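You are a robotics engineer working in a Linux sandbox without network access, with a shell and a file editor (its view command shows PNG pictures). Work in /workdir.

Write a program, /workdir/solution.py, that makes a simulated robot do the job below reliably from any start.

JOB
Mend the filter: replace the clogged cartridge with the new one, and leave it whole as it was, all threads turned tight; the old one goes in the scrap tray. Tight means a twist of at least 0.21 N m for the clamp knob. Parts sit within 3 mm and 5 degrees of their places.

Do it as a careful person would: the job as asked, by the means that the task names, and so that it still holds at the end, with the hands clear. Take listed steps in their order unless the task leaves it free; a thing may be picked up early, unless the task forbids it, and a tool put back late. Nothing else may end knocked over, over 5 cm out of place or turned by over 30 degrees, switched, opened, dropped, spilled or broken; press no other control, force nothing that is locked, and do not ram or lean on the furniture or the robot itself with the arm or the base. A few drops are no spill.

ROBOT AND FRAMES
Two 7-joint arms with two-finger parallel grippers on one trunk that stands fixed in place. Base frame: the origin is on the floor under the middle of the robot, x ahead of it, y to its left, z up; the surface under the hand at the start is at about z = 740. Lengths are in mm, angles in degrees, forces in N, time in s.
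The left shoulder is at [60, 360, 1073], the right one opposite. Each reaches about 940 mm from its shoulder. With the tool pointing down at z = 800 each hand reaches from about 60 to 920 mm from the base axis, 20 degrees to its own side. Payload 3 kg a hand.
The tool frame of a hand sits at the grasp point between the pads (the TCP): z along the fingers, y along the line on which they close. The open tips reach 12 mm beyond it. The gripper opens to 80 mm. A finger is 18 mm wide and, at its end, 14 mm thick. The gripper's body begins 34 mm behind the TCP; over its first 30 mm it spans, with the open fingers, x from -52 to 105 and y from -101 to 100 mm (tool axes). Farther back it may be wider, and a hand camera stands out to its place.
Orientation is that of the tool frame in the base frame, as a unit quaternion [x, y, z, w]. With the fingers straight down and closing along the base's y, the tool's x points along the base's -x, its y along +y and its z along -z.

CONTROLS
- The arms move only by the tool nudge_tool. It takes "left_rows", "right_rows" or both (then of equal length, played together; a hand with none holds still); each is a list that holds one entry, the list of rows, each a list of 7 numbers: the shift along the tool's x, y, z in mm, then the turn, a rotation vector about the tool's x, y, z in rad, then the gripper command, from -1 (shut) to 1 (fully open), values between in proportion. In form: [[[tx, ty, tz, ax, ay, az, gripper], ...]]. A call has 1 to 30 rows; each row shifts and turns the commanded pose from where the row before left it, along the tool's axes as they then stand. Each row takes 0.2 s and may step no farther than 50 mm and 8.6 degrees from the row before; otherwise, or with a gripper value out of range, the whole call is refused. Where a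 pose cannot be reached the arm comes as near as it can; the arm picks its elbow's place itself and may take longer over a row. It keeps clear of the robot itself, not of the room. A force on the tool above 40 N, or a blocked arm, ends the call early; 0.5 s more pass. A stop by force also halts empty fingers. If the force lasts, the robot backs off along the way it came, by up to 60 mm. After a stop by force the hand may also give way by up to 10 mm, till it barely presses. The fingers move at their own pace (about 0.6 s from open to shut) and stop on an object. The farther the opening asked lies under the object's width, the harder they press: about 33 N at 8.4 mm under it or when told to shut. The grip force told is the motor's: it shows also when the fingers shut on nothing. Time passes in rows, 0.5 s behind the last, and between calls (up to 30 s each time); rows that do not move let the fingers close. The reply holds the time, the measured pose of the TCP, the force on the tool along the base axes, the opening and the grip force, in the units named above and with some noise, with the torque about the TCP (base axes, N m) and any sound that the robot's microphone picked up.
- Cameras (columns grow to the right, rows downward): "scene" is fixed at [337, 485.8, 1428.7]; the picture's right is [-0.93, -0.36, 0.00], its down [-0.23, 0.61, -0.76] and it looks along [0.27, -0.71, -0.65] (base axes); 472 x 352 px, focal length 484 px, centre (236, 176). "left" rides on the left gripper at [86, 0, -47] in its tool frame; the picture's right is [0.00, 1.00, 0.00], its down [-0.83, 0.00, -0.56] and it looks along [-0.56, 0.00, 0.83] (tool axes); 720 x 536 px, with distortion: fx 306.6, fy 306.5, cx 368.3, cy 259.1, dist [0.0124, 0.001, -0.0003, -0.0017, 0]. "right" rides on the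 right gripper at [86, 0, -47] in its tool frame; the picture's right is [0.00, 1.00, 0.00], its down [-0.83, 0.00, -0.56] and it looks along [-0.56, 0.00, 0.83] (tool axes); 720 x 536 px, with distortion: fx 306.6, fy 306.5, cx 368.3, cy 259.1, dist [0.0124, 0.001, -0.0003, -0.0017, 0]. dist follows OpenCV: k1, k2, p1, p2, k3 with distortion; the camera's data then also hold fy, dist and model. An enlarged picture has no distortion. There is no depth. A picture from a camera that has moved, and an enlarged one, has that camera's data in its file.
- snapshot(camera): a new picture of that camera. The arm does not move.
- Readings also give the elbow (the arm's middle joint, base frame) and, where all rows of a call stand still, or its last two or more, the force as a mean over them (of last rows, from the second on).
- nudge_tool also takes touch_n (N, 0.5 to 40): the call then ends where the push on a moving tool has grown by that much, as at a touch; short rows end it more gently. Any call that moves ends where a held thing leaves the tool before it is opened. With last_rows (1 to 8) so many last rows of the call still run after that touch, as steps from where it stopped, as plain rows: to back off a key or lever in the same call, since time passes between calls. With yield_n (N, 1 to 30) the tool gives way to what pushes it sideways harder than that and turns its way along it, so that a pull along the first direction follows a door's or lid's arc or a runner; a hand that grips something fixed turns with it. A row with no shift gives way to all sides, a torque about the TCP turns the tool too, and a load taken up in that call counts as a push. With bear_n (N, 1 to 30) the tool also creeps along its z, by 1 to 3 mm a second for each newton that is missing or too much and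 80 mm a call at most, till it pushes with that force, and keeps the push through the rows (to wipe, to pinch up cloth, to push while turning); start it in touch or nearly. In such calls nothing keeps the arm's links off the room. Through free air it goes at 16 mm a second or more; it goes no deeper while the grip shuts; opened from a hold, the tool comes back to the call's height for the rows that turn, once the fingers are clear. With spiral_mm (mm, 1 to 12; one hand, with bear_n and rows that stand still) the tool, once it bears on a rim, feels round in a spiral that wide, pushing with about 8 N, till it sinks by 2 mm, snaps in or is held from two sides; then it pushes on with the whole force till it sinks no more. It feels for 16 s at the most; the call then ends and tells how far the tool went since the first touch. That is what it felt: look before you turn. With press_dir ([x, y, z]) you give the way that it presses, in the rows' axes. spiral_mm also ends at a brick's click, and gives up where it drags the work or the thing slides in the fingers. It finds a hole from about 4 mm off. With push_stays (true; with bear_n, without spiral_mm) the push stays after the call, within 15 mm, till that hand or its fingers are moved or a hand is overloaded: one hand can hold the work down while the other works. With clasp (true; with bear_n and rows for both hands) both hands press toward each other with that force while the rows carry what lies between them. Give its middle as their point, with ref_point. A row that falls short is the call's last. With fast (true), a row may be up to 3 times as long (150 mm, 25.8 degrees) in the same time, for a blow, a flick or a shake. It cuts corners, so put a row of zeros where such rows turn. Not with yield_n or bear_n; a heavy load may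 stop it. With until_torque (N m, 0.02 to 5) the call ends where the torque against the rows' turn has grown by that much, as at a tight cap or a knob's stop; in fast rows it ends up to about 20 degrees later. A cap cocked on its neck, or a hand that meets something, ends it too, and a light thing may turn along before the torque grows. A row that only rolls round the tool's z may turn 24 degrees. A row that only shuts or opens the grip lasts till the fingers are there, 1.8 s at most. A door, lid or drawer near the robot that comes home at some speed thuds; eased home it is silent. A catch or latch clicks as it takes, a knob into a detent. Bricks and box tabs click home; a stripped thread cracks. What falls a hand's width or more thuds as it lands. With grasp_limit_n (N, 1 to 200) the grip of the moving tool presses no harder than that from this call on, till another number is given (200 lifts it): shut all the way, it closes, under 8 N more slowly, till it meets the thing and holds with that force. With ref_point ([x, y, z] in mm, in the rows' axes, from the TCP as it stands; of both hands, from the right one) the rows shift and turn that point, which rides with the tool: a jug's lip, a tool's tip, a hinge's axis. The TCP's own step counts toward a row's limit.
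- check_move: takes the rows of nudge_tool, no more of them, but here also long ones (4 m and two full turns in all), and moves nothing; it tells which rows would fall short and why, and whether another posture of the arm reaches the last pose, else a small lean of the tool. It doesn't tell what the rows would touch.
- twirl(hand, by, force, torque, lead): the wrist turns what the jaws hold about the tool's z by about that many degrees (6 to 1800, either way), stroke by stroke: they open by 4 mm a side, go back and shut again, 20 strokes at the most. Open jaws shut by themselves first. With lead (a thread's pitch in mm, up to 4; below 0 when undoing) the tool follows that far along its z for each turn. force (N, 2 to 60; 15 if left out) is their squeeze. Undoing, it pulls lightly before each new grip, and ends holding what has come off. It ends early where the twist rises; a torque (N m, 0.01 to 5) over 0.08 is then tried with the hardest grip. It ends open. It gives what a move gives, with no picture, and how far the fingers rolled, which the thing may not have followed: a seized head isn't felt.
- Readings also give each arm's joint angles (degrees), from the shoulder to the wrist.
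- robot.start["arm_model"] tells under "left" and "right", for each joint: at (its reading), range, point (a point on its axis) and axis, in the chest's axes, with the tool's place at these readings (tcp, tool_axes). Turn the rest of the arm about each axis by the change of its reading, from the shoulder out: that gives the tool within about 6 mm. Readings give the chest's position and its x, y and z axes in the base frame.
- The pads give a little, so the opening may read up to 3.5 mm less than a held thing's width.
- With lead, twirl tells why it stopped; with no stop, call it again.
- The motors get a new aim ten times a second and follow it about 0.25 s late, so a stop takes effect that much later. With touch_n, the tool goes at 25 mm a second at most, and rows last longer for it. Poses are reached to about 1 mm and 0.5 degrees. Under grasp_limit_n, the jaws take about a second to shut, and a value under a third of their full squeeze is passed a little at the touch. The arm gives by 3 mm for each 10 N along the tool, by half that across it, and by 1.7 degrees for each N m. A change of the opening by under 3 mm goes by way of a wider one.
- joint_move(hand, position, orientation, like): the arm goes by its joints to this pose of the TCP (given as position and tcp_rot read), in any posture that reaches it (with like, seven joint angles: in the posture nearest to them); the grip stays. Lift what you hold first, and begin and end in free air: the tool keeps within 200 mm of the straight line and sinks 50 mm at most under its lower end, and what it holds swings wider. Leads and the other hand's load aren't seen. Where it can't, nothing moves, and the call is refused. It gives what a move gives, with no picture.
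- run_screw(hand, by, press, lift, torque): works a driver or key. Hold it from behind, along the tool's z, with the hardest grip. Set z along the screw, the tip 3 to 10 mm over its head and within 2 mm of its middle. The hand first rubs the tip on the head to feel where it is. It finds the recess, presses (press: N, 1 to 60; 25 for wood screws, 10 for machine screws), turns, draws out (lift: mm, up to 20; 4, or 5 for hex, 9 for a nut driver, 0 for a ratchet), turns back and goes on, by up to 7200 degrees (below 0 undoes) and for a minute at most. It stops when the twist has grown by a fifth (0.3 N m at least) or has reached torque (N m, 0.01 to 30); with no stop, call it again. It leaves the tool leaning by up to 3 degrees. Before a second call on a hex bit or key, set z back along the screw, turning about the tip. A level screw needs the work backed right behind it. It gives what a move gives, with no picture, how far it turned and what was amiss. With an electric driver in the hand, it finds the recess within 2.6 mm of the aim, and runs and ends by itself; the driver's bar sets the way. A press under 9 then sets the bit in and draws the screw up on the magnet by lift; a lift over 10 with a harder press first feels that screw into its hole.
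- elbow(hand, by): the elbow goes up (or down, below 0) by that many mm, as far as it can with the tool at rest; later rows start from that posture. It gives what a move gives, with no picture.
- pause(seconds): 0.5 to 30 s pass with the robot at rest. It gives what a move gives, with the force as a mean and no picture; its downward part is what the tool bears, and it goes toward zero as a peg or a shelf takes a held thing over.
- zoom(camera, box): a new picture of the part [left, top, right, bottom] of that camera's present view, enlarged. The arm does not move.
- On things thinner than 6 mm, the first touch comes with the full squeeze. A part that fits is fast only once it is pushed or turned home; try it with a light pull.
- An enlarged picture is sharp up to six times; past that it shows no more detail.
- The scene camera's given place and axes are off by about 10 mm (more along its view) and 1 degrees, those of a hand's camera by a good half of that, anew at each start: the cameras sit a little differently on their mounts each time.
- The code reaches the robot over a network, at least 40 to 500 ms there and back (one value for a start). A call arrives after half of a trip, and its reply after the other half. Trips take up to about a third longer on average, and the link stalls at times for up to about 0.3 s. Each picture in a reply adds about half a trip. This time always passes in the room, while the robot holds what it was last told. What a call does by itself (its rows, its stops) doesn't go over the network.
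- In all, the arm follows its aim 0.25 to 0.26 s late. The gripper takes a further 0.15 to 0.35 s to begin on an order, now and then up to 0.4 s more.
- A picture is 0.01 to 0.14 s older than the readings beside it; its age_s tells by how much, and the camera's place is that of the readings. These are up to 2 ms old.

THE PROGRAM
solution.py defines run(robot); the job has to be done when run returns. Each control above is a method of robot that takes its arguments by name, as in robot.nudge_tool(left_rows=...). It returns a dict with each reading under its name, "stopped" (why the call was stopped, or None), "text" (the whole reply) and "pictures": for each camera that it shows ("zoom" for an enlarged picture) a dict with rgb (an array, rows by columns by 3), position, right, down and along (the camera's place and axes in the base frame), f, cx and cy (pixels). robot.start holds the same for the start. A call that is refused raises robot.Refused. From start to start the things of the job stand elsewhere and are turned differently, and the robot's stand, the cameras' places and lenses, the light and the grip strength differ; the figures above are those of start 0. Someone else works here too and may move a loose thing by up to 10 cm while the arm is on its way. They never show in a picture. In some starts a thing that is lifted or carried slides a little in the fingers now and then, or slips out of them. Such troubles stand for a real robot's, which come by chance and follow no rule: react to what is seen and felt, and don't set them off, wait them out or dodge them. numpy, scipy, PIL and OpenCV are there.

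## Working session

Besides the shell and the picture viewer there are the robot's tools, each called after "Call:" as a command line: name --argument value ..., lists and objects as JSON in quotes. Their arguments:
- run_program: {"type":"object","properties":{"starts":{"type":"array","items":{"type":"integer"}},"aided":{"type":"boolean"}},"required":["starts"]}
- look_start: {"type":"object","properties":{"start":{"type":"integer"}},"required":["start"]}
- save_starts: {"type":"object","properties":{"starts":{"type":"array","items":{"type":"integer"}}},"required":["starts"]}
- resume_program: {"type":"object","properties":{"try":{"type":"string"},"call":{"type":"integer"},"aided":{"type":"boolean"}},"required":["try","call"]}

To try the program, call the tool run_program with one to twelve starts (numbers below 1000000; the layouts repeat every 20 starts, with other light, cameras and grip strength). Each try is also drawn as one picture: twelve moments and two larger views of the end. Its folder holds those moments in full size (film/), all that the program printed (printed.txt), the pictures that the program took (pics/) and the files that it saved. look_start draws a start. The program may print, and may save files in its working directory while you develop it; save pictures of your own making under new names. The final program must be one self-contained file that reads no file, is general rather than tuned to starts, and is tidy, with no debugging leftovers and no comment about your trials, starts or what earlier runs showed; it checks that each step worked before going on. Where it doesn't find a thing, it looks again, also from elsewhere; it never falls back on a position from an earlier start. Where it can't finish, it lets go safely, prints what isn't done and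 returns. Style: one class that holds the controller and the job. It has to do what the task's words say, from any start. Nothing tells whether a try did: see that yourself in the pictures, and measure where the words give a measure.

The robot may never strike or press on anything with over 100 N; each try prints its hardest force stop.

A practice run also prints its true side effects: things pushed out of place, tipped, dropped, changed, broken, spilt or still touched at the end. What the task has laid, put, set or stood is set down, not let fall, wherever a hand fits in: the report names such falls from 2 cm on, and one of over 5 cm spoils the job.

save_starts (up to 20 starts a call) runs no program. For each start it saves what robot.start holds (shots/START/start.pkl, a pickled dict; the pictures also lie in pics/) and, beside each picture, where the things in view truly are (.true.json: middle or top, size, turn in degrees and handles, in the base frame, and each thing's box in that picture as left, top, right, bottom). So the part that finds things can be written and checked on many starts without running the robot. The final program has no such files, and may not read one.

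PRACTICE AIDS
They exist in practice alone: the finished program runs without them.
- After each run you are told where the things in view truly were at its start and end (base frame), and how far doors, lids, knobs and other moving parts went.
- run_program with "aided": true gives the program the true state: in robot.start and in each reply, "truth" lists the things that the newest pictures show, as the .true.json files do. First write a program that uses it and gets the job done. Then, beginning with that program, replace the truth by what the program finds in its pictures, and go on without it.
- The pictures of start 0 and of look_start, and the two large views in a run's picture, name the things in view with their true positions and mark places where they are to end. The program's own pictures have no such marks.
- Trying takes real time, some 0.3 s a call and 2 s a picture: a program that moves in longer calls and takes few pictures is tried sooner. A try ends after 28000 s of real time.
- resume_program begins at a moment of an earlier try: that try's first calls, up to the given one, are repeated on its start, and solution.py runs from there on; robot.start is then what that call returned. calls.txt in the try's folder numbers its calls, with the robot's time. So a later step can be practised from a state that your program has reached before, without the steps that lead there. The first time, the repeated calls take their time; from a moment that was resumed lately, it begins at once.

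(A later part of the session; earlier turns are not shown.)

```bash
cd /workdir; sed -n 400,860p dev/final.py
```

```text
        for view in views:
            tone = self.sample(view["tone"], self.project(view, points))
            tone -= self.bench_tone[view["hand"]]
            hits += np.any([((tone > COLOURS[colour][0]) & (tone < COLOURS[colour][1])).all(-1)
                            for colour in colours], axis=0)
            shown += np.isfinite(tone[..., 0])
        return hits, shown

    def calibrate(self, shots):
        """Find how the cameras truly sit: rays to the same feature have to meet."""
        sift = cv2.SIFT_create(2500, contrastThreshold=0.015, enable_precise_upscale=True)
        features = {}
        for index, shot in enumerate(shots):
            keys, marks = sift.detectAndCompute(cv2.cvtColor(shot["rgb"], cv2.COLOR_RGB2GRAY), None)
            if len(keys) > 10:
                pixels = np.array([[key.pt] for key in keys])
                flat = cv2.undistortPoints(pixels, shot["lens"], shot["dist"])[:, 0]
                features[index] = (self.unit(np.c_[flat, np.ones(len(flat))]),
                                   np.sqrt(marks / marks.sum(1, keepdims=True)))
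        pairs, rays = [], []
        for i, j in itertools.combinations(features, 2):
            likeness = features[i][1] @ features[j][1].T
            match = likeness.argmax(1)
            second, best = np.partition(likeness, -2, axis=1)[:, -2:].T
            sure = (likeness.argmax(0)[match] == np.arange(len(match))) & (1 - best < 0.7 * (1 - second))
            pairs += [(i, j)] * sure.sum()
            rays += list(np.stack([features[i][0][sure], features[j][0][match[sure]]], axis=1))
        if len(pairs) < 200:
            raise RuntimeError("the pictures show too little to calibrate the cameras")
        pairs, rays = np.array(pairs), np.array(rays)
        camera = [list(SIDE).index(shot["hand"]) for shot in shots]
        eyes, axes = (np.array([shot[key] for shot in shots]) for key in ("eye", "axes"))

        def misses(mountings):
            """By how many pixels the rays miss each other, and whether at a likely distance."""
            each = mountings.reshape(2, 6)[camera]
            eye = eyes + np.einsum("nij,nj->ni", axes, each[:, :3])
            a, b = np.einsum("nkij,nkj->kni", (axes @ self.turn(each[:, 3:]))[pairs], rays)
            line, normal = eye[pairs[:, 1]] - eye[pairs[:, 0]], np.cross(a, b)
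            across = np.array([np.cross(line, a), np.cross(line, b)])
            depth = (across * normal).sum(2) / ((normal ** 2).sum(1) + 1e-12)
            miss = (line * normal).sum(1) / np.sqrt((across ** 2).sum((0, 2)) + 1e-12)
            return miss * shots[0]["lens"][0, 0], ((depth > 120) & (depth < 1200)).all(0)

        mountings = np.zeros(12)
        for gate in (12, 4, 1.5, 1):
            miss, likely = misses(mountings)
            used = likely & (np.abs(miss) < gate)
            if used.sum() < 150:
                raise RuntimeError("the pictures don't agree")
            mountings = least_squares(lambda x, used=used: misses(x)[0][used], mountings,
                                      loss="cauchy", f_scale=gate / 4).x
        self.mounting = dict(zip(SIDE, mountings.reshape(2, 6)))

    # ------------------------------------------------------------------ outlines

    def outline(self, name, foot, axes, eye):
        """Points along a part's rims and flanks as seen from the eye, with their tangents."""
        x, y, _ = (eye - foot) @ axes
        points, tangents = [], []
        for radius, height, *lobes in PARTS[name]["rims"]:
            bearings = np.linspace(0, 360, max(16, int(radius * np.pi)), endpoint=False)
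            radii = radius + sum(lobes) * np.cos(np.radians(6 * bearings))
            rim = radii[:, None] * self.level(bearings) + height * UP
            points.append(rim)
            tangents.append(self.unit(np.roll(rim, -1, 0) - np.roll(rim, 1, 0)))
        for radius, low, high in PARTS[name]["solids"][:1 if name == "knob" else None]:
            if np.hypot(x, y) > radius:
                heights = np.arange(low + 1, high, 2)[:, None]
                for side in (-1, 1):
                    bearing = np.arctan2(y, x) + side * np.arccos(radius / np.hypot(x, y))
                    points.append(radius * self.level(np.degrees(bearing)) + heights * UP)
                    tangents.append(np.tile(UP, (len(heights), 1)))
        return foot + np.vstack(points) @ axes.T, np.vstack(tangents) @ axes.T

    @staticmethod
    def hidden(points, eye, things):
        behind = np.zeros(len(points), bool)
        for name, (foot, axes) in things.items():
            start, ray = (points - foot) @ axes, (eye - points) @ axes + 1e-9
            nearest = -(start * ray)[:, :2].sum(1) / (ray[:, :2] ** 2).sum(1)
            for radius, low, high in PARTS[name]["solids"]:
                faces = (np.array([[low + 0.3], [high - 0.3]]) - start[:, 2]) / ray[:, 2]
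                enter, leave = np.sort(np.clip(faces, 0, 1), axis=0)
                passing = start + np.clip(nearest, enter, leave)[:, None] * ray
                behind |= (leave > enter) & (np.hypot(*passing[:, :2].T) < radius - 0.3)
        return behind

    def edges(self, view, group, moves, pivot, reach):
        """Across each visible outline point: the pixels that each move shifts it by, and the
        picture's contrast at each pixel within reach."""
        points, tangents = map(np.vstack, zip(*[self.outline(name, *pose, view["eye"])
                                                for name, pose in group.items()]))
        pixels = self.project(view, points)
        shown = np.isfinite(self.sample(view["rgb"], pixels)[:, 0])
        shown &= ~self.hidden(points, view["eye"], {**self.things, **group})
        points, tangents, pixels = points[shown], tangents[shown], pixels[shown]
        along = self.unit(self.project(view, points + 0.1 * tangents) - pixels)
        across = along[:, ::-1] * [1, -1]
        shifts = moves[:, None, :3] + np.cross(np.radians(moves[:, None, 3:]), points - pivot)
        slopes = ((self.project(view, points + shifts / 100) - pixels) * across).sum(2).T * 100
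        lines = pixels[:, None] + np.arange(-reach - 1, reach + 2)[:, None] * across[:, None]
        lines = np.mean([self.sample(view["rgb"], lines + k * along[:, None])
                         for k in range(-2, 3)], axis=0)
        light = np.nansum(lines, axis=(1, 2)) / (np.isfinite(lines).sum((1, 2)) + 1) + 10
        contrast = np.linalg.norm(lines[:, 2:] - lines[:, :-2], axis=2) / light[:, None]
        return slopes, np.nan_to_num(contrast)

    @staticmethod
    def moves(shift=(0, 0, 0), turn=(0, 0, 0), axes=np.eye(3)):
        """The ways in which a fit may shift and turn a thing, each as far as it may go."""
        both = np.diag([*shift, *turn]) @ np.kron(np.eye(2), axes.T)
        return both[both.any(axis=1)]

    def fit(self, views, group, moves):
        """Move a group of parts till their outlines lie on edges: first the best of a grid of
        moves, then least squares. Give the group and the share of its outline that is borne out."""
        foot, axes = next(iter(group.values()))
        pivot, amounts = foot + 20 * axes[:, 2], np.zeros(len(moves))

        def moved():
            shift, turn = (amounts @ moves)[:3], self.turn((amounts @ moves)[3:])
            return {name: (pivot + shift + turn @ (foot - pivot), turn @ axes)
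                    for name, (foot, axes) in group.items()}

        def measure(reach):
            slopes, contrast = map(np.vstack, zip(*[
                self.edges(view, moved(), moves, pivot + (amounts @ moves)[:3], reach)
                for view in views]))
            peaks = contrast == ndimage.maximum_filter1d(contrast, 3, axis=1)
            return slopes, contrast, peaks * contrast / (contrast + 0.12)

        count = {1: 41, 2: 31, 3: 15, 6: 5}.get(len(moves), 7)
        grid = np.array(list(itertools.product(np.linspace(-1, 1, count), repeat=len(moves))))
        slopes = measure(1)[0]
        for span in (1.0, 0.3):
            if len(slopes) < 30:
                return group, 0.0
            size = span * np.percentile(np.linalg.norm(slopes, axis=1), 80)
            reach, slack = int(min(1.3 * size + 4, 120)), max(1.5, 2 * size / count)
            slopes, _, peaks = measure(reach)
            near = np.arange(-int(slack), int(slack) + 1)[None] / slack
            field = np.maximum(ndimage.grey_dilation(peaks, structure=-0.7 * near ** 2), 0)
            field = np.pad(field - field.mean(1, keepdims=True), ((0, 0), (1, 1)))
            some = np.arange(0, len(slopes), len(slopes) // 700 + 1)
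            offsets = np.rint(span * grid @ slopes[some].T).astype(int)
            score = field[some, np.clip(offsets + reach + 1, 0, 2 * reach + 2)].sum(1)
            score -= 0.02 * len(some) * ((amounts + span * grid) ** 2).sum(1)
            amounts = amounts + span * grid[score.argmax()]
        for slack in (1.5, 0.8, 0.6):
            slopes, contrast, peaks = measure(4)
            if len(slopes) < 30:
                return group, 0.0
            each = np.arange(len(slopes))
            best = (peaks[:, 1:-1] / (1 + np.arange(-3, 4) ** 2 / 4)).argmax(1) + 1
            before, top, after = (contrast[each, best + k] for k in (-1, 0, 1))
            bend = np.minimum(before - 2 * top + after, -1e-6)
            offsets = best - 4 + np.clip((before - after) / (2 * bend), -0.5, 0.5)
            change = np.zeros(len(moves))
            for _ in range(5):
                weights = peaks[each, best] ** 2 / (1 + ((offsets - slopes @ change) / slack) ** 2)
                change = np.linalg.solve((slopes.T * weights) @ slopes + 4 * np.eye(len(moves)),
                                         (slopes.T * weights) @ offsets - 4 * amounts)
            amounts = amounts + change
        borne_out = (np.abs(offsets - slopes @ change) < 1.2) & (peaks[each, best] > 0.4)
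        return moved(), borne_out.mean()

    def insides(self, name, foot, axes):
        """Points within a part."""
        points = [0.75 * radius * self.level(bearing) + (low + share * (high - low)) * UP
                  for radius, low, high in PARTS[name]["solids"][:3]
                  for share in (0.2, 0.8) for bearing in np.arange(0, 360, 45) + 40 * share]
        return foot + np.array(points) @ axes.T

    def match(self, views, group, moves, strict=False):
        """Fit a group and check its colours. Give the group, and its merit or 0 if it isn't there."""
        if list(group) == ["knob"]:
            foot, axes = group["knob"]
            moves = np.vstack([moves, self.moves(turn=(0, 0, 12), axes=axes)])
            fits = [self.fit(views, {"knob": (foot, axes @ self.turn(spin * UP))}, moves)
                    for spin in (0, 20, 40)]
            group, share = max(fits, key=lambda fit: fit[1])
        else:
            group, share = self.fit(views, group, moves)
        coloured = self.coloured(views, group, strict)
        if strict:
            there = share > (0.55 if "base" in group else 0.68) and coloured > 0.75
        else:
            there = share > (0.42 if coloured > 0.55 else 0.7)
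        return group, share * (0.5 + coloured) * there

    def coloured(self, views, group, whole):
        """The share of a group that has its colours; of what shows, or of most of the whole."""
        hits = shown = probes = 0
        for (name, pose), view in itertools.product(group.items(), views):
            points, others = self.insides(name, *pose), {**self.things, **group}
            del others[name]
            points = points[~self.hidden(points, view["eye"], others)]
            more = self.votes([view], points, PARTS[name]["colours"])
            hits, shown, probes = hits + more[0].sum(), shown + more[1].sum(), probes + len(points)
        return hits / max(shown, 8, 0.75 * whole * probes / len(views))

    # ------------------------------------------------------------------ finding things

    def floor(self, point):
        """The height on which a thing stands at this point."""
        inside = self.tray and np.abs((point - self.tray[0]) @ self.tray[1])[:2].max() < TRAY_HALF
        return TABLE + (TRAY_FLOOR if inside else 0)

    def blobs(self, views, group):
        """Where a group that is given at x = y = 0 would have its colours: (score, group) each."""
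        names = ["hood"] if "hood" in group else group
        inside = np.vstack([self.insides(name, *group[name]) for name in names])
        colours = {colour for name in names for colour in PARTS[name]["colours"]}
        radius = max(self.apart(self.insides(name, *group[name]), UP).max() for name in group)
        around = (1.3 * radius + 15) * self.level(np.arange(0, 360, 30)) + TABLE * UP
        if self.room is None:
            open_cells = self.bench > -70
        else:
            last_seen = self.things[next(iter(group))][0]
            open_cells = (self.bench > 5) & (self.apart(GRID, last_seen) < 400)
        for name, (foot, _) in self.things.items():
            if name not in group and name not in self.astray and foot[2] < TABLE + 50:
                open_cells &= self.apart(GRID, foot) > 25
        score = np.zeros(open_cells.shape)
        for points, hues, weight in ((inside, colours, 1.0), (around, ["bench", "red"], 0.5)):
            hits, shown = self.votes(views, GRID[open_cells][:, None] + points, hues)
            score[open_cells] += weight * hits.sum(1) / (shown.sum(1) + len(points) / 2)
        score = ndimage.gaussian_filter(score, 0.7)
        peaks = (score == ndimage.maximum_filter(score, 7)) & (score > 0.45)
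        return [(value, {name: (foot + cell + (self.floor(cell) - TABLE) * UP, axes)
                         for name, (foot, axes) in group.items()})
                for value, cell in zip(score[peaks], GRID[peaks])]

    def group(self, name):
        """A part, or the whole filter if the part is on it."""
        names = ["base", *self.stack] if name == "base" or name in self.stack else [name]
        return {each: self.things[each] for each in names}

    def note(self, name, fits):
        """Keep the best of these fits. Tell whether it shows the part at all."""
        group, merit = max(fits, key=lambda fit: fit[1], default=(None, 0))
        if merit:
            self.things.update(group)
            self.astray.discard(name)
        return merit > 0

    def detect(self, name, views):
        """Search the views for a part that stands, or for the filter. Tell whether it shows."""
        group = self.group(name)
        shift = TABLE * UP - next(iter(group.values()))[0]
        blobs = self.blobs(views, {each: (foot + shift, np.eye(3))
                                   for each, (foot, _) in group.items()})
        return self.note(name, [self.match(views, group, self.moves((14, 14, 0)), strict=True)
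                                for _, group in sorted(blobs, key=lambda blob: -blob[0])[:6]])

    def detect_fallen(self, name, views):
        """Search the views for a part that may stand, lie, lean or hang on the rod."""
        part, blobs = PARTS[name], []
        for tilt in (0, *part["lies"]):
            for bearing in range(0, 360, 30) if tilt % 180 else [0]:
                axes = self.turn(tilt * self.level(bearing))
                foot = (TABLE + self.extent(name, axes)) * UP
                foot -= axes[:, 2] * [1, 1, 0] * part["solids"][-1][2] / 2
                blobs += self.blobs(views, {name: (foot, axes)})
        guesses = [self.fit(views, group, self.moves((12, 12, 0), (0, 0, 20)))
                   for _, group in sorted(blobs, key=lambda blob: -blob[0])[:30]]
        for height in np.arange(part["seat"], 160, 12):
            group = {name: (self.things["base"][0] + height * UP, np.eye(3))}
            if self.coloured(views, group, True) > 0.5:
                guesses.append(self.fit(views, group, self.moves((14, 14, 7), (14, 14, 0))))
        fits = [self.match(views, group, self.moves((4, 4, 4), (12, 12, 0), group[name][1]), True)
                for group, _ in sorted(guesses, key=lambda guess: -guess[1])[:6]]
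        if not self.note(name, fits):
            return False
        if name == "hood" and self.hood_reversed(views):
            self.things[name] = self.reverse(name, *self.things[name])
        foot, axes = self.things[name]
        if axes[2, 2] > 0.99 and abs(foot[2] - self.floor(foot)) < 4:
            self.things[name] = np.r_[foot[:2], self.floor(foot)], np.eye(3)
        return True

    def hood_reversed(self, views):
        """The hood has the same outline either way round. Tell whether its slots show at its foot."""
        (foot, axes), ((radius, _, length),) = self.things["hood"], PARTS["hood"]["solids"]
        outward = self.level(np.arange(0, 360, 4)) @ axes.T
        rings = foot + radius * outward + np.array([[[SLOTS]], [[length - SLOTS]]]) * axes[:, 2]
        stripes = np.zeros(2)
        for view in views:
            light = np.log(self.sample(view["rgb"], self.project(view, rings)).sum(2) + 20)
            change = np.abs(2 * light - np.roll(light, 3, axis=1) - np.roll(light, -3, axis=1))
            shown = np.isfinite(change) & ((self.unit(view["eye"] - rings) * outward).sum(2) > 0.5)
            shown &= [~self.hidden(ring, view["eye"], self.things) for ring in rings]
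            stripes += change[:, shown.all(0)].sum(1)
        return stripes[1] > 1.15 * stripes[0]

    def locate(self, name, views):
        """Find a part in the views, where it was or else round there. Tell whether it shows."""
        standing = self.upright(self.things[name][1])
        moves = self.moves((10, 10, 0), (0, 0, 0 if standing else 15))
        return (self.note(name, [self.match(views, self.group(name), moves)])
                or standing and self.detect(name, views))

    def locate_tray(self, views):
        hits, shown = self.votes(views, GRID + (TABLE + TRAY_RIM - 4) * UP, ["red"])
        red = ndimage.binary_closing((hits > shown / 2) & (self.bench > -90), iterations=2)
        labels, count = ndimage.label(ndimage.binary_opening(red))
        for label in range(1, count + 1):
            middle, sides, turn = cv2.minAreaRect(np.float32(GRID[labels == label][:, :2]))
            if np.abs(np.array(sides) + CELL - 2 * TRAY_HALF).max() < 22:
                self.tray = np.r_[middle, TABLE], self.turn(turn * UP)
                return True
        return False

    def lookouts(self, hand):
        self.work_with(hand)
        for lookout in LOOKOUTS:
            self.go_high(hand, lookout)
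            yield self.snap(hand)

    def search(self, name):
        """Look over the bench with one hand, and if need be with the other, for a thing."""
        for hand in (self.hand, self.other(self.hand)):
            views = [self.develop(shot) for shot in self.lookouts(hand)]
            for some in (views, views[:2], views[2:4], views[3:]):
                if (self.locate_tray(some) if name == "tray" else
                        self.detect(name, some) if name == "base" else
                        self.detect_fallen(name, some)):
                    return
        raise RuntimeError(f"the {name} is nowhere to be seen")

    def sight(self, name, hand):
        """Look at a part or the filter, and tell how far it is from where it was thought to be."""
        foot = self.things[name][0]
        if not self.locate(name, [self.look(hand)]):
            self.astray.add("base" if name in self.stack else name)
            raise RuntimeError(f"the {name} isn't where it was")
        return self.apart(self.things[name][0], foot)

    def on_rod(self, name, height):
        """Look whether a part sits on the filter at this height, and note it in the stack if so."""
        view = self.look(self.hand)
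        stack, self.stack = self.stack, [each for each in self.stack if each != name]
        self.things[name] = self.things["base"][0] + height * UP, np.eye(3)
        self.locate("base", [view])
        place = self.things["base"][0] + height * UP
        group, merit = self.match([view], {name: (place, np.eye(3))}, self.moves((3, 3, 4)))
        there = merit > 0 and np.abs(group[name][0] - place).max() < 2.5
        if there:
            self.things[name] = np.r_[group[name][0][:2], place[2]], group[name][1]
            self.astray.discard(name)
        self.stack = [*self.stack, name] if there else stack
        return there

    def measure_load(self, view):
        """Measure where the held part sits in the fingers, in which it may have slid."""
        name, foot, axes = self.held
        point, tool = self.pose(self.hand)
        group = {name: (point + tool @ foot, tool @ axes)}
        group, _ = self.fit([view], group, self.moves((0, 0, 28)))
        group, merit = self.match([view], group, self.moves((4, 3, 5), axes=tool))
        if not merit:
            raise RuntimeError(f"the {name} doesn't sit in the fingers as it should")
        self.things.update(group)
        self.held = name, tool.T @ (group[name][0] - point), tool.T @ group[name][1]

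    def survey(self):
        """Calibrate the cameras, find the filter, the cartridge and the tray, and map the bench."""
        shots = [shot for hand in SIDE for shot in self.lookouts(hand)]
        self.calibrate(shots)
        views = [self.develop(shot) for shot in shots]
        self.map_bench(views)
        self.stack, self.things = ["old", "plate", "hood", "knob"], {}
        for names in (["base", *self.stack], ["new"]):
            self.things.update({name: (PARTS[name]["seat"] * UP, np.eye(3)) for name in names})
            subsets = (views, views[5:], views[:5], *([view] for view in views))
            if not any(self.detect(names[0], some) for some in subsets):
                raise RuntimeError(f"the {names[0]} is nowhere to be seen")
        if not self.locate_tray(views):
            self.search("tray")
        self.map_room()

    # ------------------------------------------------------------------ room to move

    @staticmethod
    def distances(cells):
        """Distance to the edge of a region, negative outside it."""
        return CELL * (ndimage.distance_transform_edt(cells) - ndimage.distance_transform_edt(~cells))

    @staticmethod
    def on_map(distances, points):
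        index = np.rint((points[..., :2] - GRID[0, 0, :2]) / CELL).astype(int)
        index = np.clip(index, 0, np.array(distances.shape) - 1)
        return distances[index[..., 0], index[..., 1]]

    def map_bench(self, views):
        """Learn the bench's colour in each camera, and map where the bench lies bare."""
        top = GRID + TABLE * UP
        ahead = top[(np.abs(GRID[..., 0] - 570) < 90) & (np.abs(GRID[..., 1]) < 300)]
        for hand in SIDE:
            tones = np.vstack([self.sample(view["tone"], self.project(view, ahead))
                               for view in views if view["hand"] == hand])
            tones = tones[np.isfinite(tones[:, 0])]
            tone = np.median(tones, axis=0)
            for _ in range(5):
                unlike = np.linalg.norm((tones - tone) * [0.2, 1, 1], axis=1)
                tone = tones[unlike <= max(0.12, unlike.min())].mean(0)
            self.bench_tone[hand] = tone
        hits, shown = self.votes(views, top, ["bench"])
        bare = ndimage.binary_closing((hits >= 2) & (hits > 0.3 * shown), iterations=2)
        labels, _ = ndimage.label(ndimage.binary_opening(bare, iterations=3))
        self.bench = self.distances(labels == np.bincount(labels.ravel(), labels.ravel() > 0).argmax())

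    def map_room(self):
        """Add to the bench the places of the job's things, and the open air before it."""
        bare = (self.bench > 0) | (np.abs((GRID - self.tray[0]) @ self.tray[1])[..., :2].max(2) < 80)
        for name in ("base", "new"):
            bare |= self.apart(GRID, self.things[name][0]) < PARTS[name]["solids"][0][0] + 15
        bare = ndimage.binary_closing(bare, iterations=2)
        hull = np.zeros(bare.shape, np.uint8)
        cv2.fillConvexPoly(hull, cv2.convexHull(cv2.findNonZero(np.uint8(bare))), 1)
        front = hull.argmax(0)
        near = hull.any(0) & (front < np.median(front[hull.any(0)]) + 12)
        before = near & (np.arange(len(hull))[:, None] < front + 5)
        # Narrow bays are only things with the bench's colour on them.
        self.room = self.distances(self.distances(self.distances(bare | before) > 35) > -35)
        self.bench = self.distances(bare & (self.room > 0))

    def body(self, opening):
        """Balls (x, y, z, radius) in the tool's frame that stand for the hand and the wrist."""
        balls = [(x, side * (opening / 2 + out), z, 0) for x in (-9, 9) for side in (-1, 1)
                 for out, z in ((0, 12), (14, 12), (22, -10), (40, -34))]
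        for box in ([(-22, 22), (-101, 101), (-34, -34)], [(-32, 32), (-101, 101), (-112, -64)],
                    [(-53, -53), (-45, 45), (-89, -51)], [(73, 109), (-14, 14), (-80, -54)]):
            sides = [np.linspace(low, high, int((high - low) / 17 + 1.9)) for low, high in box]
            balls += [(*corner, 0) for corner in itertools.product(*sides)]
        return np.array(balls + [(0, 0, -125, 45), (0, 0, -165, 48), (0, 0, -WRIST, 55)])

    def forearm(self, hand, pose):
        """More such balls for the forearm, which rises to the elbow and bulges to one side."""
        axes = self.frame(*pose[3:])
        middle = (WRIST * axes[:, 2] - self.from_shoulder(hand, pose)) / 2
        elbow = (middle + np.sqrt(max(LIMB ** 2 - middle @ middle, 0)) * UP) @ axes
        crank = self.unit(elbow * [1, 1, 0])
        along, aside = self.unit(elbow - CRANK * crank), np.cross(UP, crank)
        return [(*(CRANK * crank - WRIST * UP + back * along + out * aside), radius)
                for back, out, radius in ((0, 0, 62), (0, 80, 55), (100, 40, 75))]

    def clearance(self, body, pose, ignore=()):
        """The least distance from a body at this pose to the things on and about the bench."""
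        points = pose[:3] + body[:, :3] @ self.frame(*pose[3:]).T
        square = np.abs((points - self.tray[0]) @ self.tray[1])[:, :2].max(1)
        gaps = [(np.abs(square - TRAY_HALF + 8) - 9, points[:, 2] - TABLE - TRAY_RIM)]
        for name, (foot, axes) in self.things.items():
            if name not in ignore and not (self.held and name == self.held[0]):
                x, y, z = ((points - foot) @ axes).T
                gaps += [(np.hypot(x, y) - radius, np.maximum(low - z, z - high))
                         for radius, low, high in PARTS[name]["solids"]]
        gaps = np.array(gaps)
        known = np.linalg.norm(np.maximum(gaps, 0), axis=1) + np.minimum(gaps.max(1), 0)
        # Tall foreign things stand back from the edges of their feet and their tables.
```

```bash
cd /workdir; sed -n 860,1386p dev/final.py
```

```text
        # Tall foreign things stand back from the edges of their feet and their tables.
        foreign = self.on_map(self.room, points) + np.clip((points[:, 2] - TABLE) / 3, 0, 60)
        foreign = np.maximum(foreign, points[:, 2] - HIGH + 20)
        return (np.minimum(known.min(0), foreign) - body[:, 3]).min()

    def room_at(self, hand, body, pose, ignore=()):
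        """The clearance on the way down to a pose; less if the arm may not get there."""
        axes = self.frame(*pose[3:])
        wrist = self.from_shoulder(hand, pose) - WRIST * axes[:, 2] + np.array([[0], [200]]) * UP
        x, y, z = (wrist @ axes).T
        out_of_reach = (np.hypot(np.hypot(x, y) - CRANK, z).max() > ARM
                        or abs(self.wrap(pose[3] - self.middle_yaw(hand, pose))) > 150)
        swept = np.vstack([body + np.r_[up * axes[2], 0] for up in (0, 35, 70)])
        room = min(self.clearance(swept, pose, ignore), 30)
        if abs(pose[4]) > 10:
            # The arm has no sense of touch, so it gets a wider berth than the hand.
            room = min(room, 3 * self.clearance(np.array(self.forearm(hand, pose)), pose))
        return room - 15 * self.failures(hand, pose) - 100 * out_of_reach

    def best_yaw(self, point, name, stances=UPRIGHT):
        """The yaw with most room for a grip on the part at this point, and that room."""
        body, ignore = self.body(PARTS[name]["width"] + 18), [name]
        if self.on_filter(point):
            ignore += ["base", *self.stack]
        rooms = []
        for yaw in self.middle_yaw(self.hand, point) + np.arange(-135, 136, 15):
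            needed, *wished = [self.room_at(self.hand, body, np.r_[point, yaw + more, tilt], ignore)
                               for more, tilt in stances]
            rooms.append((yaw, min([needed, *np.maximum(wished, 4)])))
        return max(rooms, key=lambda room: room[1] - 0.03 * abs(room[0]))

    def free_spot(self, hands, stances=UPRIGHT, keep_off=()):
        """A roomy place for the held part, near the filter and in reach of these hands."""
        (name, foot, _), cells = self.held, GRID[::3, ::3].reshape(-1, 3)
        room = np.minimum(self.on_map(self.bench, cells),
                          np.abs((cells - self.tray[0]) @ self.tray[1])[:, :2].max(1) - TRAY_HALF)
        discs = [(place + height * axes[:, 2], radius)
                 for each, (place, axes) in self.things.items() if each != name
                 for radius, *heights in PARTS[each]["solids"] for height in heights]
        for middle, radius in (*discs, *keep_off):
            room = np.minimum(room, self.apart(cells, middle) - radius)
        foot = self.frame(0, stances[0][1]) @ foot
        room -= np.hypot(max(solid[0] for solid in PARTS[name]["solids"]), self.apart(foot, UP))
        distance = self.apart(cells, self.things["base"][0])
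        merit = np.minimum(room, 60) - 0.12 * distance - 0.3 * np.maximum(distance - 240, 0)
        usable = (room > 15) & np.all([self.reaches(hand, cells + [15, 0, 0])
                                       for hand in hands], axis=0)
        if not usable.any():
            raise RuntimeError(f"there is no room to put the {name} down")
        order = np.argsort(-merit[usable])[:90:3]
        spots = cells[usable][order] + TABLE * UP
        gaps = [self.best_yaw(spot + max(20, -foot[2]) * UP, name, stances)[1] for spot in spots]
        return spots[np.argmax(merit[usable][order] + 2 * np.minimum(gaps, 25))]

    # ------------------------------------------------------------------ moving parts

    def on_filter(self, point):
        return self.apart(point, self.things["base"][0]) < 28

    def approach(self, name, goal):
        """Bring a hand over a part that stands, if possible one that also reaches the goal.
        Tell whether there is room to grip it from above."""
        for _ in range(5):
            foot, axes = self.things[name]
            hand = max(SIDE, key=lambda hand: (
                self.reaches(hand, foot), goal is None or self.reaches(hand, goal),
                hand == self.hand))
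            self.work_with(hand)
            self.opening[hand] = min(80, PARTS[name]["width"] + 18)
            point = foot + PARTS[name]["grip"] * axes[:, 2]
            yaw, room = self.best_yaw(point, name)
            if room < 1 and not self.on_filter(foot):
                return False
            self.travel(point, yaw)
            if self.sight(name, hand) < 12:
                return True
        raise RuntimeError(f"the {name} doesn't stand still")

    def caught(self, point):
        """Pull lightly on the gripped part, and go back to the point. Tell whether it is fast."""
        caught = self.move(self.hand, self.over(self.hand, point[2] + 4), 1, touch_n=3)
        self.move(self.hand, point, 2)
        return caught

    def hold(self, name):
        """Note that the part is in the fingers."""
        (point, tool), (foot, axes) = self.pose(self.hand), self.things[name]
        self.held = name, tool.T @ (foot - point), tool.T @ axes
        self.stack = [each for each in self.stack if each != name]
        self.astray.add(name)

    def take(self, name, goal=None):
        """Pick a part up from above."""
        for _ in range(6):
            if self.upright(self.things[name][1]) and self.approach(name, goal):
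                break
            self.rescue(name)
        else:
            raise RuntimeError(f"the {name} can't be stood up in the open")
        hand, part, (foot, axes) = self.hand, PARTS[name], self.things[name]
        point = foot + part["grip"] * axes[:, 2]
        self.move(hand, np.r_[point[:2], self.aim[hand][0][2]])
        self.feel(hand, point)
        fit = self.match([self.look(hand)], {name: (foot, axes)}, self.moves((5, 5, 0)))
        if not self.note(name, [fit]):
            raise RuntimeError(f"the {name} isn't between the fingers")
        self.settle(hand, self.things[name][0] + part["grip"] * axes[:, 2], 0.7)
        self.grip(hand, name)
        if name == "knob" and name in self.stack and self.caught(self.aim[hand][0]):
            raise RuntimeError(f"the {name} is stuck")
        self.hold(name)
        self.move(hand, self.over(hand, self.aim[hand][0][2] + 12), 2)
        self.move(hand, self.over(hand, CLEAR + part["grip"]), 12)
        self.look(hand)

    def raising(self, axis, was):
        """For a part whose z is this axis in the tool's frame, and rose by was where it lay:
        the tilt at which to set it down, and whether that raises it (if head down, by half)."""
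        rises = np.array([self.frame(0, tilt)[2] @ axis for tilt in TILTS])
        if rises.max() > (0.95 if was > -0.3 else was + 0.65):
            return TILTS[rises.argmax()], True
        return TILTS[np.argmin(np.abs(rises - was) + np.abs(TILTS) / 1000)], False

    def holds(self, name, foot, axes):
        """Where the fingers can close on a part: point, yaw, width, and whether it is a sure hold.
        The others, by a very end or across a corner, only serve to get it out of a tight place."""
        part, lying = PARTS[name], abs(axes[2, 2]) < 0.85
        length = part["solids"][-1][2]
        middle = foot + length / 2 * axes[:, 2]
        for aside in range(0, 360, 15):
            yaw = self.bearing(axes[:, 2]) + aside
            if aside % 180 == 0 or not lying:
                for height, width in part["holds"]:
                    yield foot + height * axes[:, 2], yaw, width, True
                for height in (0, length) if lying and length > 50 else ():
                    yield foot + height * axes[:, 2], yaw, part["width"], False
            else:
                across = self.level(yaw + 90)
                ahead, behind = (self.extent(name, axes, way) for way in (across, -across))
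                shift = (foot - middle) @ across + (ahead - behind) / 2
                if ahead + behind < 66:
                    yield middle + shift * across, yaw, ahead + behind, False

    def grips(self, name):
        """Ways to grip a part however it lies: merit, hand, pose, width, opening, the part's pose."""
        ends = [self.things[name]]
        if name in ("old", "new") and not self.upright(self.things[name][1]):
            # A cartridge is the same at both ends.
            ends.append(self.reverse(name, *self.things[name]))
        for (foot, axes), tilt, hand, play in itertools.product(
                ends, (TILTS[0], -25, 0, TILTS[-1]), SIDE, (16, 9)):
            for point, yaw, width, sure in self.holds(name, foot, axes):
                higher = max(self.floor(point) + 18 - point[2], 0)
                if higher < 14:
                    pose, opening = np.r_[point + higher * UP, yaw, tilt], min(80, width + play)
                    room = self.room_at(hand, self.body(opening), pose)
                    down, raised = self.raising(axes[:, 2] @ self.frame(yaw, tilt), axes[2, 2])
                    merit = min(room, 7) - abs(tilt + 10) / 50 - higher / 4 - 1.5 * (not sure)
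                    merit += (raised and sure and room > 3) * (6 + abs(down - tilt) / 40)
                    merit -= np.linalg.norm(self.from_shoulder(hand, point)) / 500
                    yield merit, hand, pose, width, opening, (foot, axes)

    def rescue(self, name):
        """Do one move toward having a part stand in the open that lies, or stands in a tight place."""
        merit, hand, pose, width, opening, self.things[name] = max(
            self.grips(name), key=lambda grip: grip[0])
        neighbours = [each for each, (foot, axes) in self.things.items()
                      if each != name and self.upright(axes) and foot[2] == TABLE
                      and not self.on_filter(foot) and self.apart(foot, pose) < 130]
        if merit < -1 and neighbours and not self.upright(self.things[name][1]):
            self.take(min(neighbours, key=lambda each: self.apart(self.things[each][0], pose)))
            self.put(self.parking([(pose, 120)]))
            return self.search(name)
        self.work_with(hand)
        self.opening[hand] = opening
        self.travel(pose, pose[3])
        if self.sight(name, hand) < 4:
            self.travel(pose, *pose[3:])
            self.feel(hand, pose)
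            self.failed.append((hand, pose))
            self.grip(hand, name, (12, width + 4))
            self.failed.pop()
            self.hold(name)
            self.set_down()
            self.search(name)

    def set_down(self):
        """Set the held part down: raised, or else lying as it can be raised next time."""
        name, _, axes = self.held
        tilt, raised = self.raising(axes[:, 2], self.things[name][1][2, 2])
        stances = [(0, tilt)]
        if not raised:
            stances.append((self.bearing(self.frame(0, tilt) @ axes[:, 2]), TILTS[0]))
        self.lower(self.free_spot([self.hand], stances), stances)
        self.release()

    def load_offset(self):
        """From the foot of the held part to the TCP."""
        return -self.pose(self.hand)[1] @ self.held[1]

    def release(self):
        """Open the fingers and rise. The part is thought to stay where it is."""
        hand, (name, foot, axes), self.held = self.hand, self.held, None
        point, tool = self.pose(hand)
        self.things[name] = point + tool @ foot, tool @ axes
        self.jaws(hand, self.read(hand, "width") + 16)
        self.move(hand, self.over(hand, max(CLEAR + 12, point[2])), 12)

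    def lower(self, spot, stances=UPRIGHT):
        """Carry the held part to a spot, and down till it touches."""
        hand, (name, foot, axes), tilt = self.hand, self.held, stances[0][1]
        tool = self.frame(0, tilt)
        height = spot[2] - (tool @ foot)[2] + self.extent(name, tool @ axes)
        self.travel(spot, self.best_yaw(np.r_[spot[:2], height], name, stances)[0], tilt)
        if not self.move(hand, self.over(hand, height + 7), 5, touch_n=3):
            self.move(hand, self.over(hand, height - 5), 1.5, touch_n=3)

    def put(self, spot):
        """Set the held part down, and see that it stands."""
        name = self.held[0]
        self.lower(spot)
        self.look(self.hand)
        if abs(self.things[name][0][2] - spot[2]) > 5:
            raise RuntimeError(f"the {name} didn't get down")
        self.release()
        foot, axes = self.things[name]
        self.things[name] = np.r_[foot[:2], spot[2]], self.turn(self.bearing(axes[:, 0]) * UP)
        self.sight(name, self.hand)

    def parking(self, keep_off=()):
        """A spot for the held part, from which it can be fetched for the filter again."""
        alone = self.reaches(self.hand, self.things["base"][0])
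        return self.free_spot([self.hand] if alone else SIDE, keep_off=keep_off)

    def fetch(self, name, goal):
        """Take a part for a goal, passing it over the bench if no one hand reaches both."""
        self.take(name, goal)
        if not self.reaches(self.hand, goal):
            self.put(self.free_spot(SIDE))
            self.take(name, goal)

    def rest_height(self, name):
        return PARTS[name]["seat"] + (THREAD if name == "knob" else 0)

    def over_filter(self, name):
        """Go over the filter, with a held part turned as it was at first if there is room."""
        point = self.things["base"][0] + (CLEAR - TABLE) * UP
        yaw, room = self.best_yaw(point, name)
        if self.held:
            former = -self.bearing(self.frame(0) @ self.held[2][:, 0])
            pose, ignore = np.r_[point, former, 0], ["base", *self.stack]
            if self.room_at(self.hand, self.body(80), pose, ignore) >= room:
                yaw = former
        self.travel(point, yaw)

    def thread_on(self):
        """Lower the held part over the rod till it rests. If it catches, feel round for the hole."""
        hand, name = self.hand, self.held[0]
        for _ in range(4):
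            self.over_filter(name)
            if self.sight("base", hand) < 12:
                break
        entry = self.things["base"][0] + PARTS[name]["entry"] * UP + self.load_offset()
        self.settle(hand, np.r_[entry[:2], self.pose(hand)[0][2]], 1.0)
        for _ in range(3):
            self.feel(hand, self.over(hand, entry[2]))
            if self.sight("base", hand) > 5:
                raise RuntimeError("the filter has been moved")
            foot = self.things["base"][0] + self.load_offset()
            entry, seat = foot + PARTS[name]["entry"] * UP, foot[2] + self.rest_height(name)
            self.settle(hand, entry, 0.5)
            for radius in (1.5, 2.0, 2.5, 0):
                self.move(hand, self.over(hand, seat - 4), 1.5, touch_n=3)
                if self.pose(hand)[0][2] < seat + 2.5:
                    return
                if radius:
                    time = np.linspace(0, 1, 25)[:, None]
                    circles = radius * np.minimum(1, 3 * np.minimum(time, 1 - time))
                    steps = np.diff(circles * self.level(1080 * time[:, 0]), axis=0)
                    self.play(hand, np.pad(steps, ((0, 0), (0, 4))), bear_n=2)
        raise RuntimeError(f"the {name} doesn't go onto the rod")

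    # ------------------------------------------------------------------ the thread

    def hold_poses(self, bearing):
        """The poses by which a level hand comes in at this bearing to the ring of the base."""
        ahead = self.level(bearing)
        ring = self.things["base"][0] + 54 * UP - 8 * ahead
        return [np.r_[ring - back * ahead + up * UP, bearing + 180, HOLD_TILT]
                for back, up in ((50, 270), (50, 70), (20, 20), (0, 0))]

    def plan_hold(self):
        """Choose the hand and the bearing with most room that the arms can reach, and tell
        whether the new cartridge has to make way."""
        base, plans = self.things["base"][0], []
        body = np.vstack([self.body(80), [(CRANK, 0, -WRIST, 68)]])
        for hand, aside, moved in itertools.product(SIDE, range(25, 91, 5), ([], ["new"])):
            if self.reaches(self.other(hand), base):
                bearing = self.azimuth(hand, base) - SIDE[hand] * aside
                way = self.hold_poses(bearing)
                room = min(self.clearance(body, pose, ["base", *self.stack, *moved])
                           for pose in way[1:])
                failed = max(self.failures(hand, pose) for pose in way)
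                merit = min(room, 15) - 0.05 * abs(aside - 55) - 10 * failed - 10 * len(moved)
                plans.append((merit, hand, bearing, bool(moved)))
        for _, hand, bearing, moved in sorted(plans, reverse=True):
            poses, way = [self.aimed(hand)], self.hold_poses(bearing)
            for pose in (*way, 2 * way[-1] - way[-2]):
                poses += list(self.waypoints(hand, poses[-1], pose, 100, 15))
            rows = [[*map(float, row[:6]), 1.0] for row in self.rows(hand, poses[1:])]
            if "short" not in self.call("check_move", **{hand + "_rows": [rows]})["text"]:
                return hand, bearing, moved
        raise RuntimeError("neither hand can get at the base")

    def hold_base(self):
        """Grip the base from the side, with the other hand out of the way."""
        for hand in SIDE:
            self.rest(hand)
        helper, bearing, make_way = self.plan_hold()
        if make_way:
            self.take("new")
            self.put(self.parking([(self.things["base"][0] - back * self.level(bearing), radius)
                                   for back, radius in ((80, 110), (150, 110), (230, 70))]))
            self.rest(self.hand)
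        self.hand, self.opening[helper] = self.other(helper), 80
        above, before = self.hold_poses(bearing)[:2]
        self.move(helper, above)
        self.helper = helper, [above]
        self.feel(helper, before)
        self.helper = helper, [before, above]
        if self.sight("base", helper) > 8:
            raise RuntimeError("the filter has been moved")
        near, ring = self.hold_poses(bearing)[2:]
        self.feel(helper, near)
        self.feel(helper, ring, 3)
        self.settle(helper, ring[:3], 0.6)
        self.grip(helper, "base")

    def reach_knob(self, way):
        """Put the open fingers round the knob, with the wrist wound back for a stroke that way."""
        hand, places = self.hand, []
        yaw = self.middle_yaw(hand, self.things["knob"][0]) + way * STROKE / 2
        self.opening[hand] = 40
        self.travel(self.things["knob"][0], yaw - way * 180)
        # Seen from opposite sides, what is left of the camera's error cancels.
        for side in (yaw - way * 180, yaw):
            self.move(hand, [*self.aim[hand][0], side])
            self.sight("base", hand)
            places.append(self.things["knob"][0])
        point = np.mean(places, axis=0) + PARTS["knob"]["grip"] * UP
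        self.settle(hand, np.r_[point[:2], self.pose(hand)[0][2]], 0.7)
        self.feel(hand, self.over(hand, point[2]), 3)
        self.settle(hand, point)
        self.grip(hand, "knob")

    def regrip(self, angle):
        self.play(self.hand, [[0] * 6 + [40], *self.roll(angle, 23.9, 40), [0] * 7])
        if abs(self.read(self.hand, "width") - PARTS["knob"]["width"]) > 4:
            raise RuntimeError("the fingers lost the knob")

    def leave_knob(self, height):
        """Let go of knob and base. Tell whether the knob is seen to sit at this height."""
        self.jaws(self.hand, 40)
        self.move(self.hand, self.over(self.hand, CLEAR + 20), 8)
        there = self.on_rod("knob", height)
        self.free_base()
        return there

    def free_base(self):
        hand, way = self.helper
        self.rest(self.other(hand))
        self.jaws(hand, 80)
        for pose, step in zip(way, (10, 25)):
            self.move(hand, pose, step)
        self.helper = None
        self.rest(hand)

    # ------------------------------------------------------------------ the steps

    def unscrew(self):
        """Turn the knob off its thread and leave it resting on the rod."""
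        self.hold_base()
        self.reach_knob(-1)
        top = TABLE + self.rest_height("knob") + PARTS["knob"]["grip"]
        for stroke in range(1, 22):
            lead = PITCH if self.aim[self.hand][0][2] < top else 0
            self.play(self.hand, self.roll(-STROKE, 23.9, lead=lead))
            if (stroke % 4 == 0 or not lead) and not self.caught(self.aim[self.hand][0]):
                if self.leave_knob(self.rest_height("knob")):
                    return
                break
            self.regrip(STROKE)
        raise RuntimeError("the knob doesn't come off its thread")

    def remove(self, name):
        """Take a part off the filter and stand it on the bench."""
        if self.on_filter(self.things[name][0]):
            if name == "knob" and name in self.stack:
                self.unscrew()
            self.take(name)
            self.put(self.parking())

    def scrapped(self):
        ends = np.array([self.things["old"][0], self.reverse("old", *self.things["old"])[0]])
        return np.abs((ends - self.tray[0]) @ self.tray[1])[:, :2].max() < TRAY_HALF - 5

    def scrap(self):
        """Stand the clogged cartridge in the tray."""
        if self.scrapped():
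            return
        self.fetch("old", self.tray[0])
        for _ in range(3):
            middle = self.tray[0]
            point = middle + (TRAY_FLOOR + PARTS["old"]["grip"]) * UP
            self.travel(middle, self.best_yaw(point, "old")[0])
            if not self.locate_tray([self.look(self.hand)]):
                self.put(self.parking())
                self.search("tray")
                raise RuntimeError("the tray has been moved")
            if np.linalg.norm(self.tray[0] - middle) < 15:
                break
        self.put(self.tray[0] + TRAY_FLOOR * UP)
        if not self.scrapped():
            raise RuntimeError("the clogged cartridge isn't in the tray")

    def mount(self, name):
        """Put a part on the filter and see that it sits."""
        if name not in self.stack:
            self.fetch(name, self.things["base"][0])
            self.thread_on()
            self.release()
            if not self.on_rod(name, self.rest_height(name)):
                raise RuntimeError(f"the {name} doesn't sit on the filter")

    def tighten(self):
        """Start the knob on its thread, run it down and turn it tight."""
        self.hold_base()
        self.reach_knob(1)
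        hand, caught = self.hand, False
        for _ in range(21):
            point = self.aim[hand][0]
            if caught:
                seated = self.play(hand, self.roll(STROKE, 12, lead=PITCH), until_torque=0.12)
            else:
                seated = self.play(hand, self.roll(STROKE, 12), bear_n=5, until_torque=0.12)
                caught = seated or self.caught(point - PITCH * STROKE / 360 * UP)
            yaw = self.middle_yaw(hand, point) + STROKE / 2
            self.regrip(-60 * round((yaw - self.aimed(hand)[3] + 60) % 360 / 60 - 1))
            if seated and self.wring():
                if self.leave_knob(PARTS["knob"]["seat"]):
                    return
                self.unscrew()
                raise RuntimeError("the knob jams before it is down")
        raise RuntimeError("the knob doesn't get tight")

    def wring(self):
        """Turn the seated knob on in small steps. Tell whether it got tight."""
        turned, twists = 0, [0.0, 0.0]
        while turned < 120:
            step = 3.5 if max(twists[-2:]) > TIGHT / 2 else 8
            self.play(self.hand, self.roll(step, 3))
            turned += step
            twists.append(self.read(self.hand, "torque")[2])
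            if np.mean(twists[-3:]) > TIGHT:
                return True
        self.regrip(-120)
        return False

    # ------------------------------------------------------------------ mishaps

    def let_go(self):
        """Leave nothing in the hands, and get them clear of the work."""
        self.call("pause", seconds=1.5)
        self.aim = {hand: self.pose(hand) for hand in SIDE}
        hand = self.hand
        if self.held and self.read(hand, "width") > PARTS[self.held[0]]["width"] / 2:
            self.set_down()
        elif self.held:
            self.release()
        elif self.opening[hand] == 0:
            self.jaws(hand, 40 if self.helper else self.read(hand, "width") + 16)
        if self.aim[hand][0][2] < CLEAR + 12:
            self.move(hand, self.over(hand, CLEAR + 12), 10)
        if self.helper:
            self.free_base()

    def recover(self):
        """Let go, and find the things that aren't known to be in their places."""
        self.let_go()
        self.rest(self.hand)
        for name in sorted(self.astray):
            if name != "base" and self.on_filter(self.things[name][0]):
                self.over_filter(name)
                if self.on_rod(name, self.rest_height(name)):
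                    continue
            self.search(name)

    def attempt(self, step, *arguments):
        for mishaps in range(TRIES):
            try:
                if mishaps:
                    self.recover()
                return step(*arguments)
            except RuntimeError:
                if mishaps == TRIES - 1:
                    raise

    def run(self):
        steps = [("finding the things", self.survey),
                 *[(f"taking off the {name}", self.remove, name) for name in ("knob", "hood", "plate")],
                 ("scrapping the clogged cartridge", self.scrap),
                 ("fitting the new cartridge", self.mount, "new"),
                 *[(f"putting back the {name}", self.mount, name) for name in ("plate", "hood", "knob")],
                 ("tightening the knob", self.tighten)]
        for index, (_, step, *arguments) in enumerate(steps):
            try:
                self.attempt(step, *arguments)
            except RuntimeError as trouble:
                with contextlib.suppress(RuntimeError):
                    self.let_go()
                print(f"Gave up: {trouble}. Not done: {', '.join(left[0] for left in steps[index:])}.")
                return
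        print("The filter is mended.")


def run(robot):
    FilterMender(robot).run()
```

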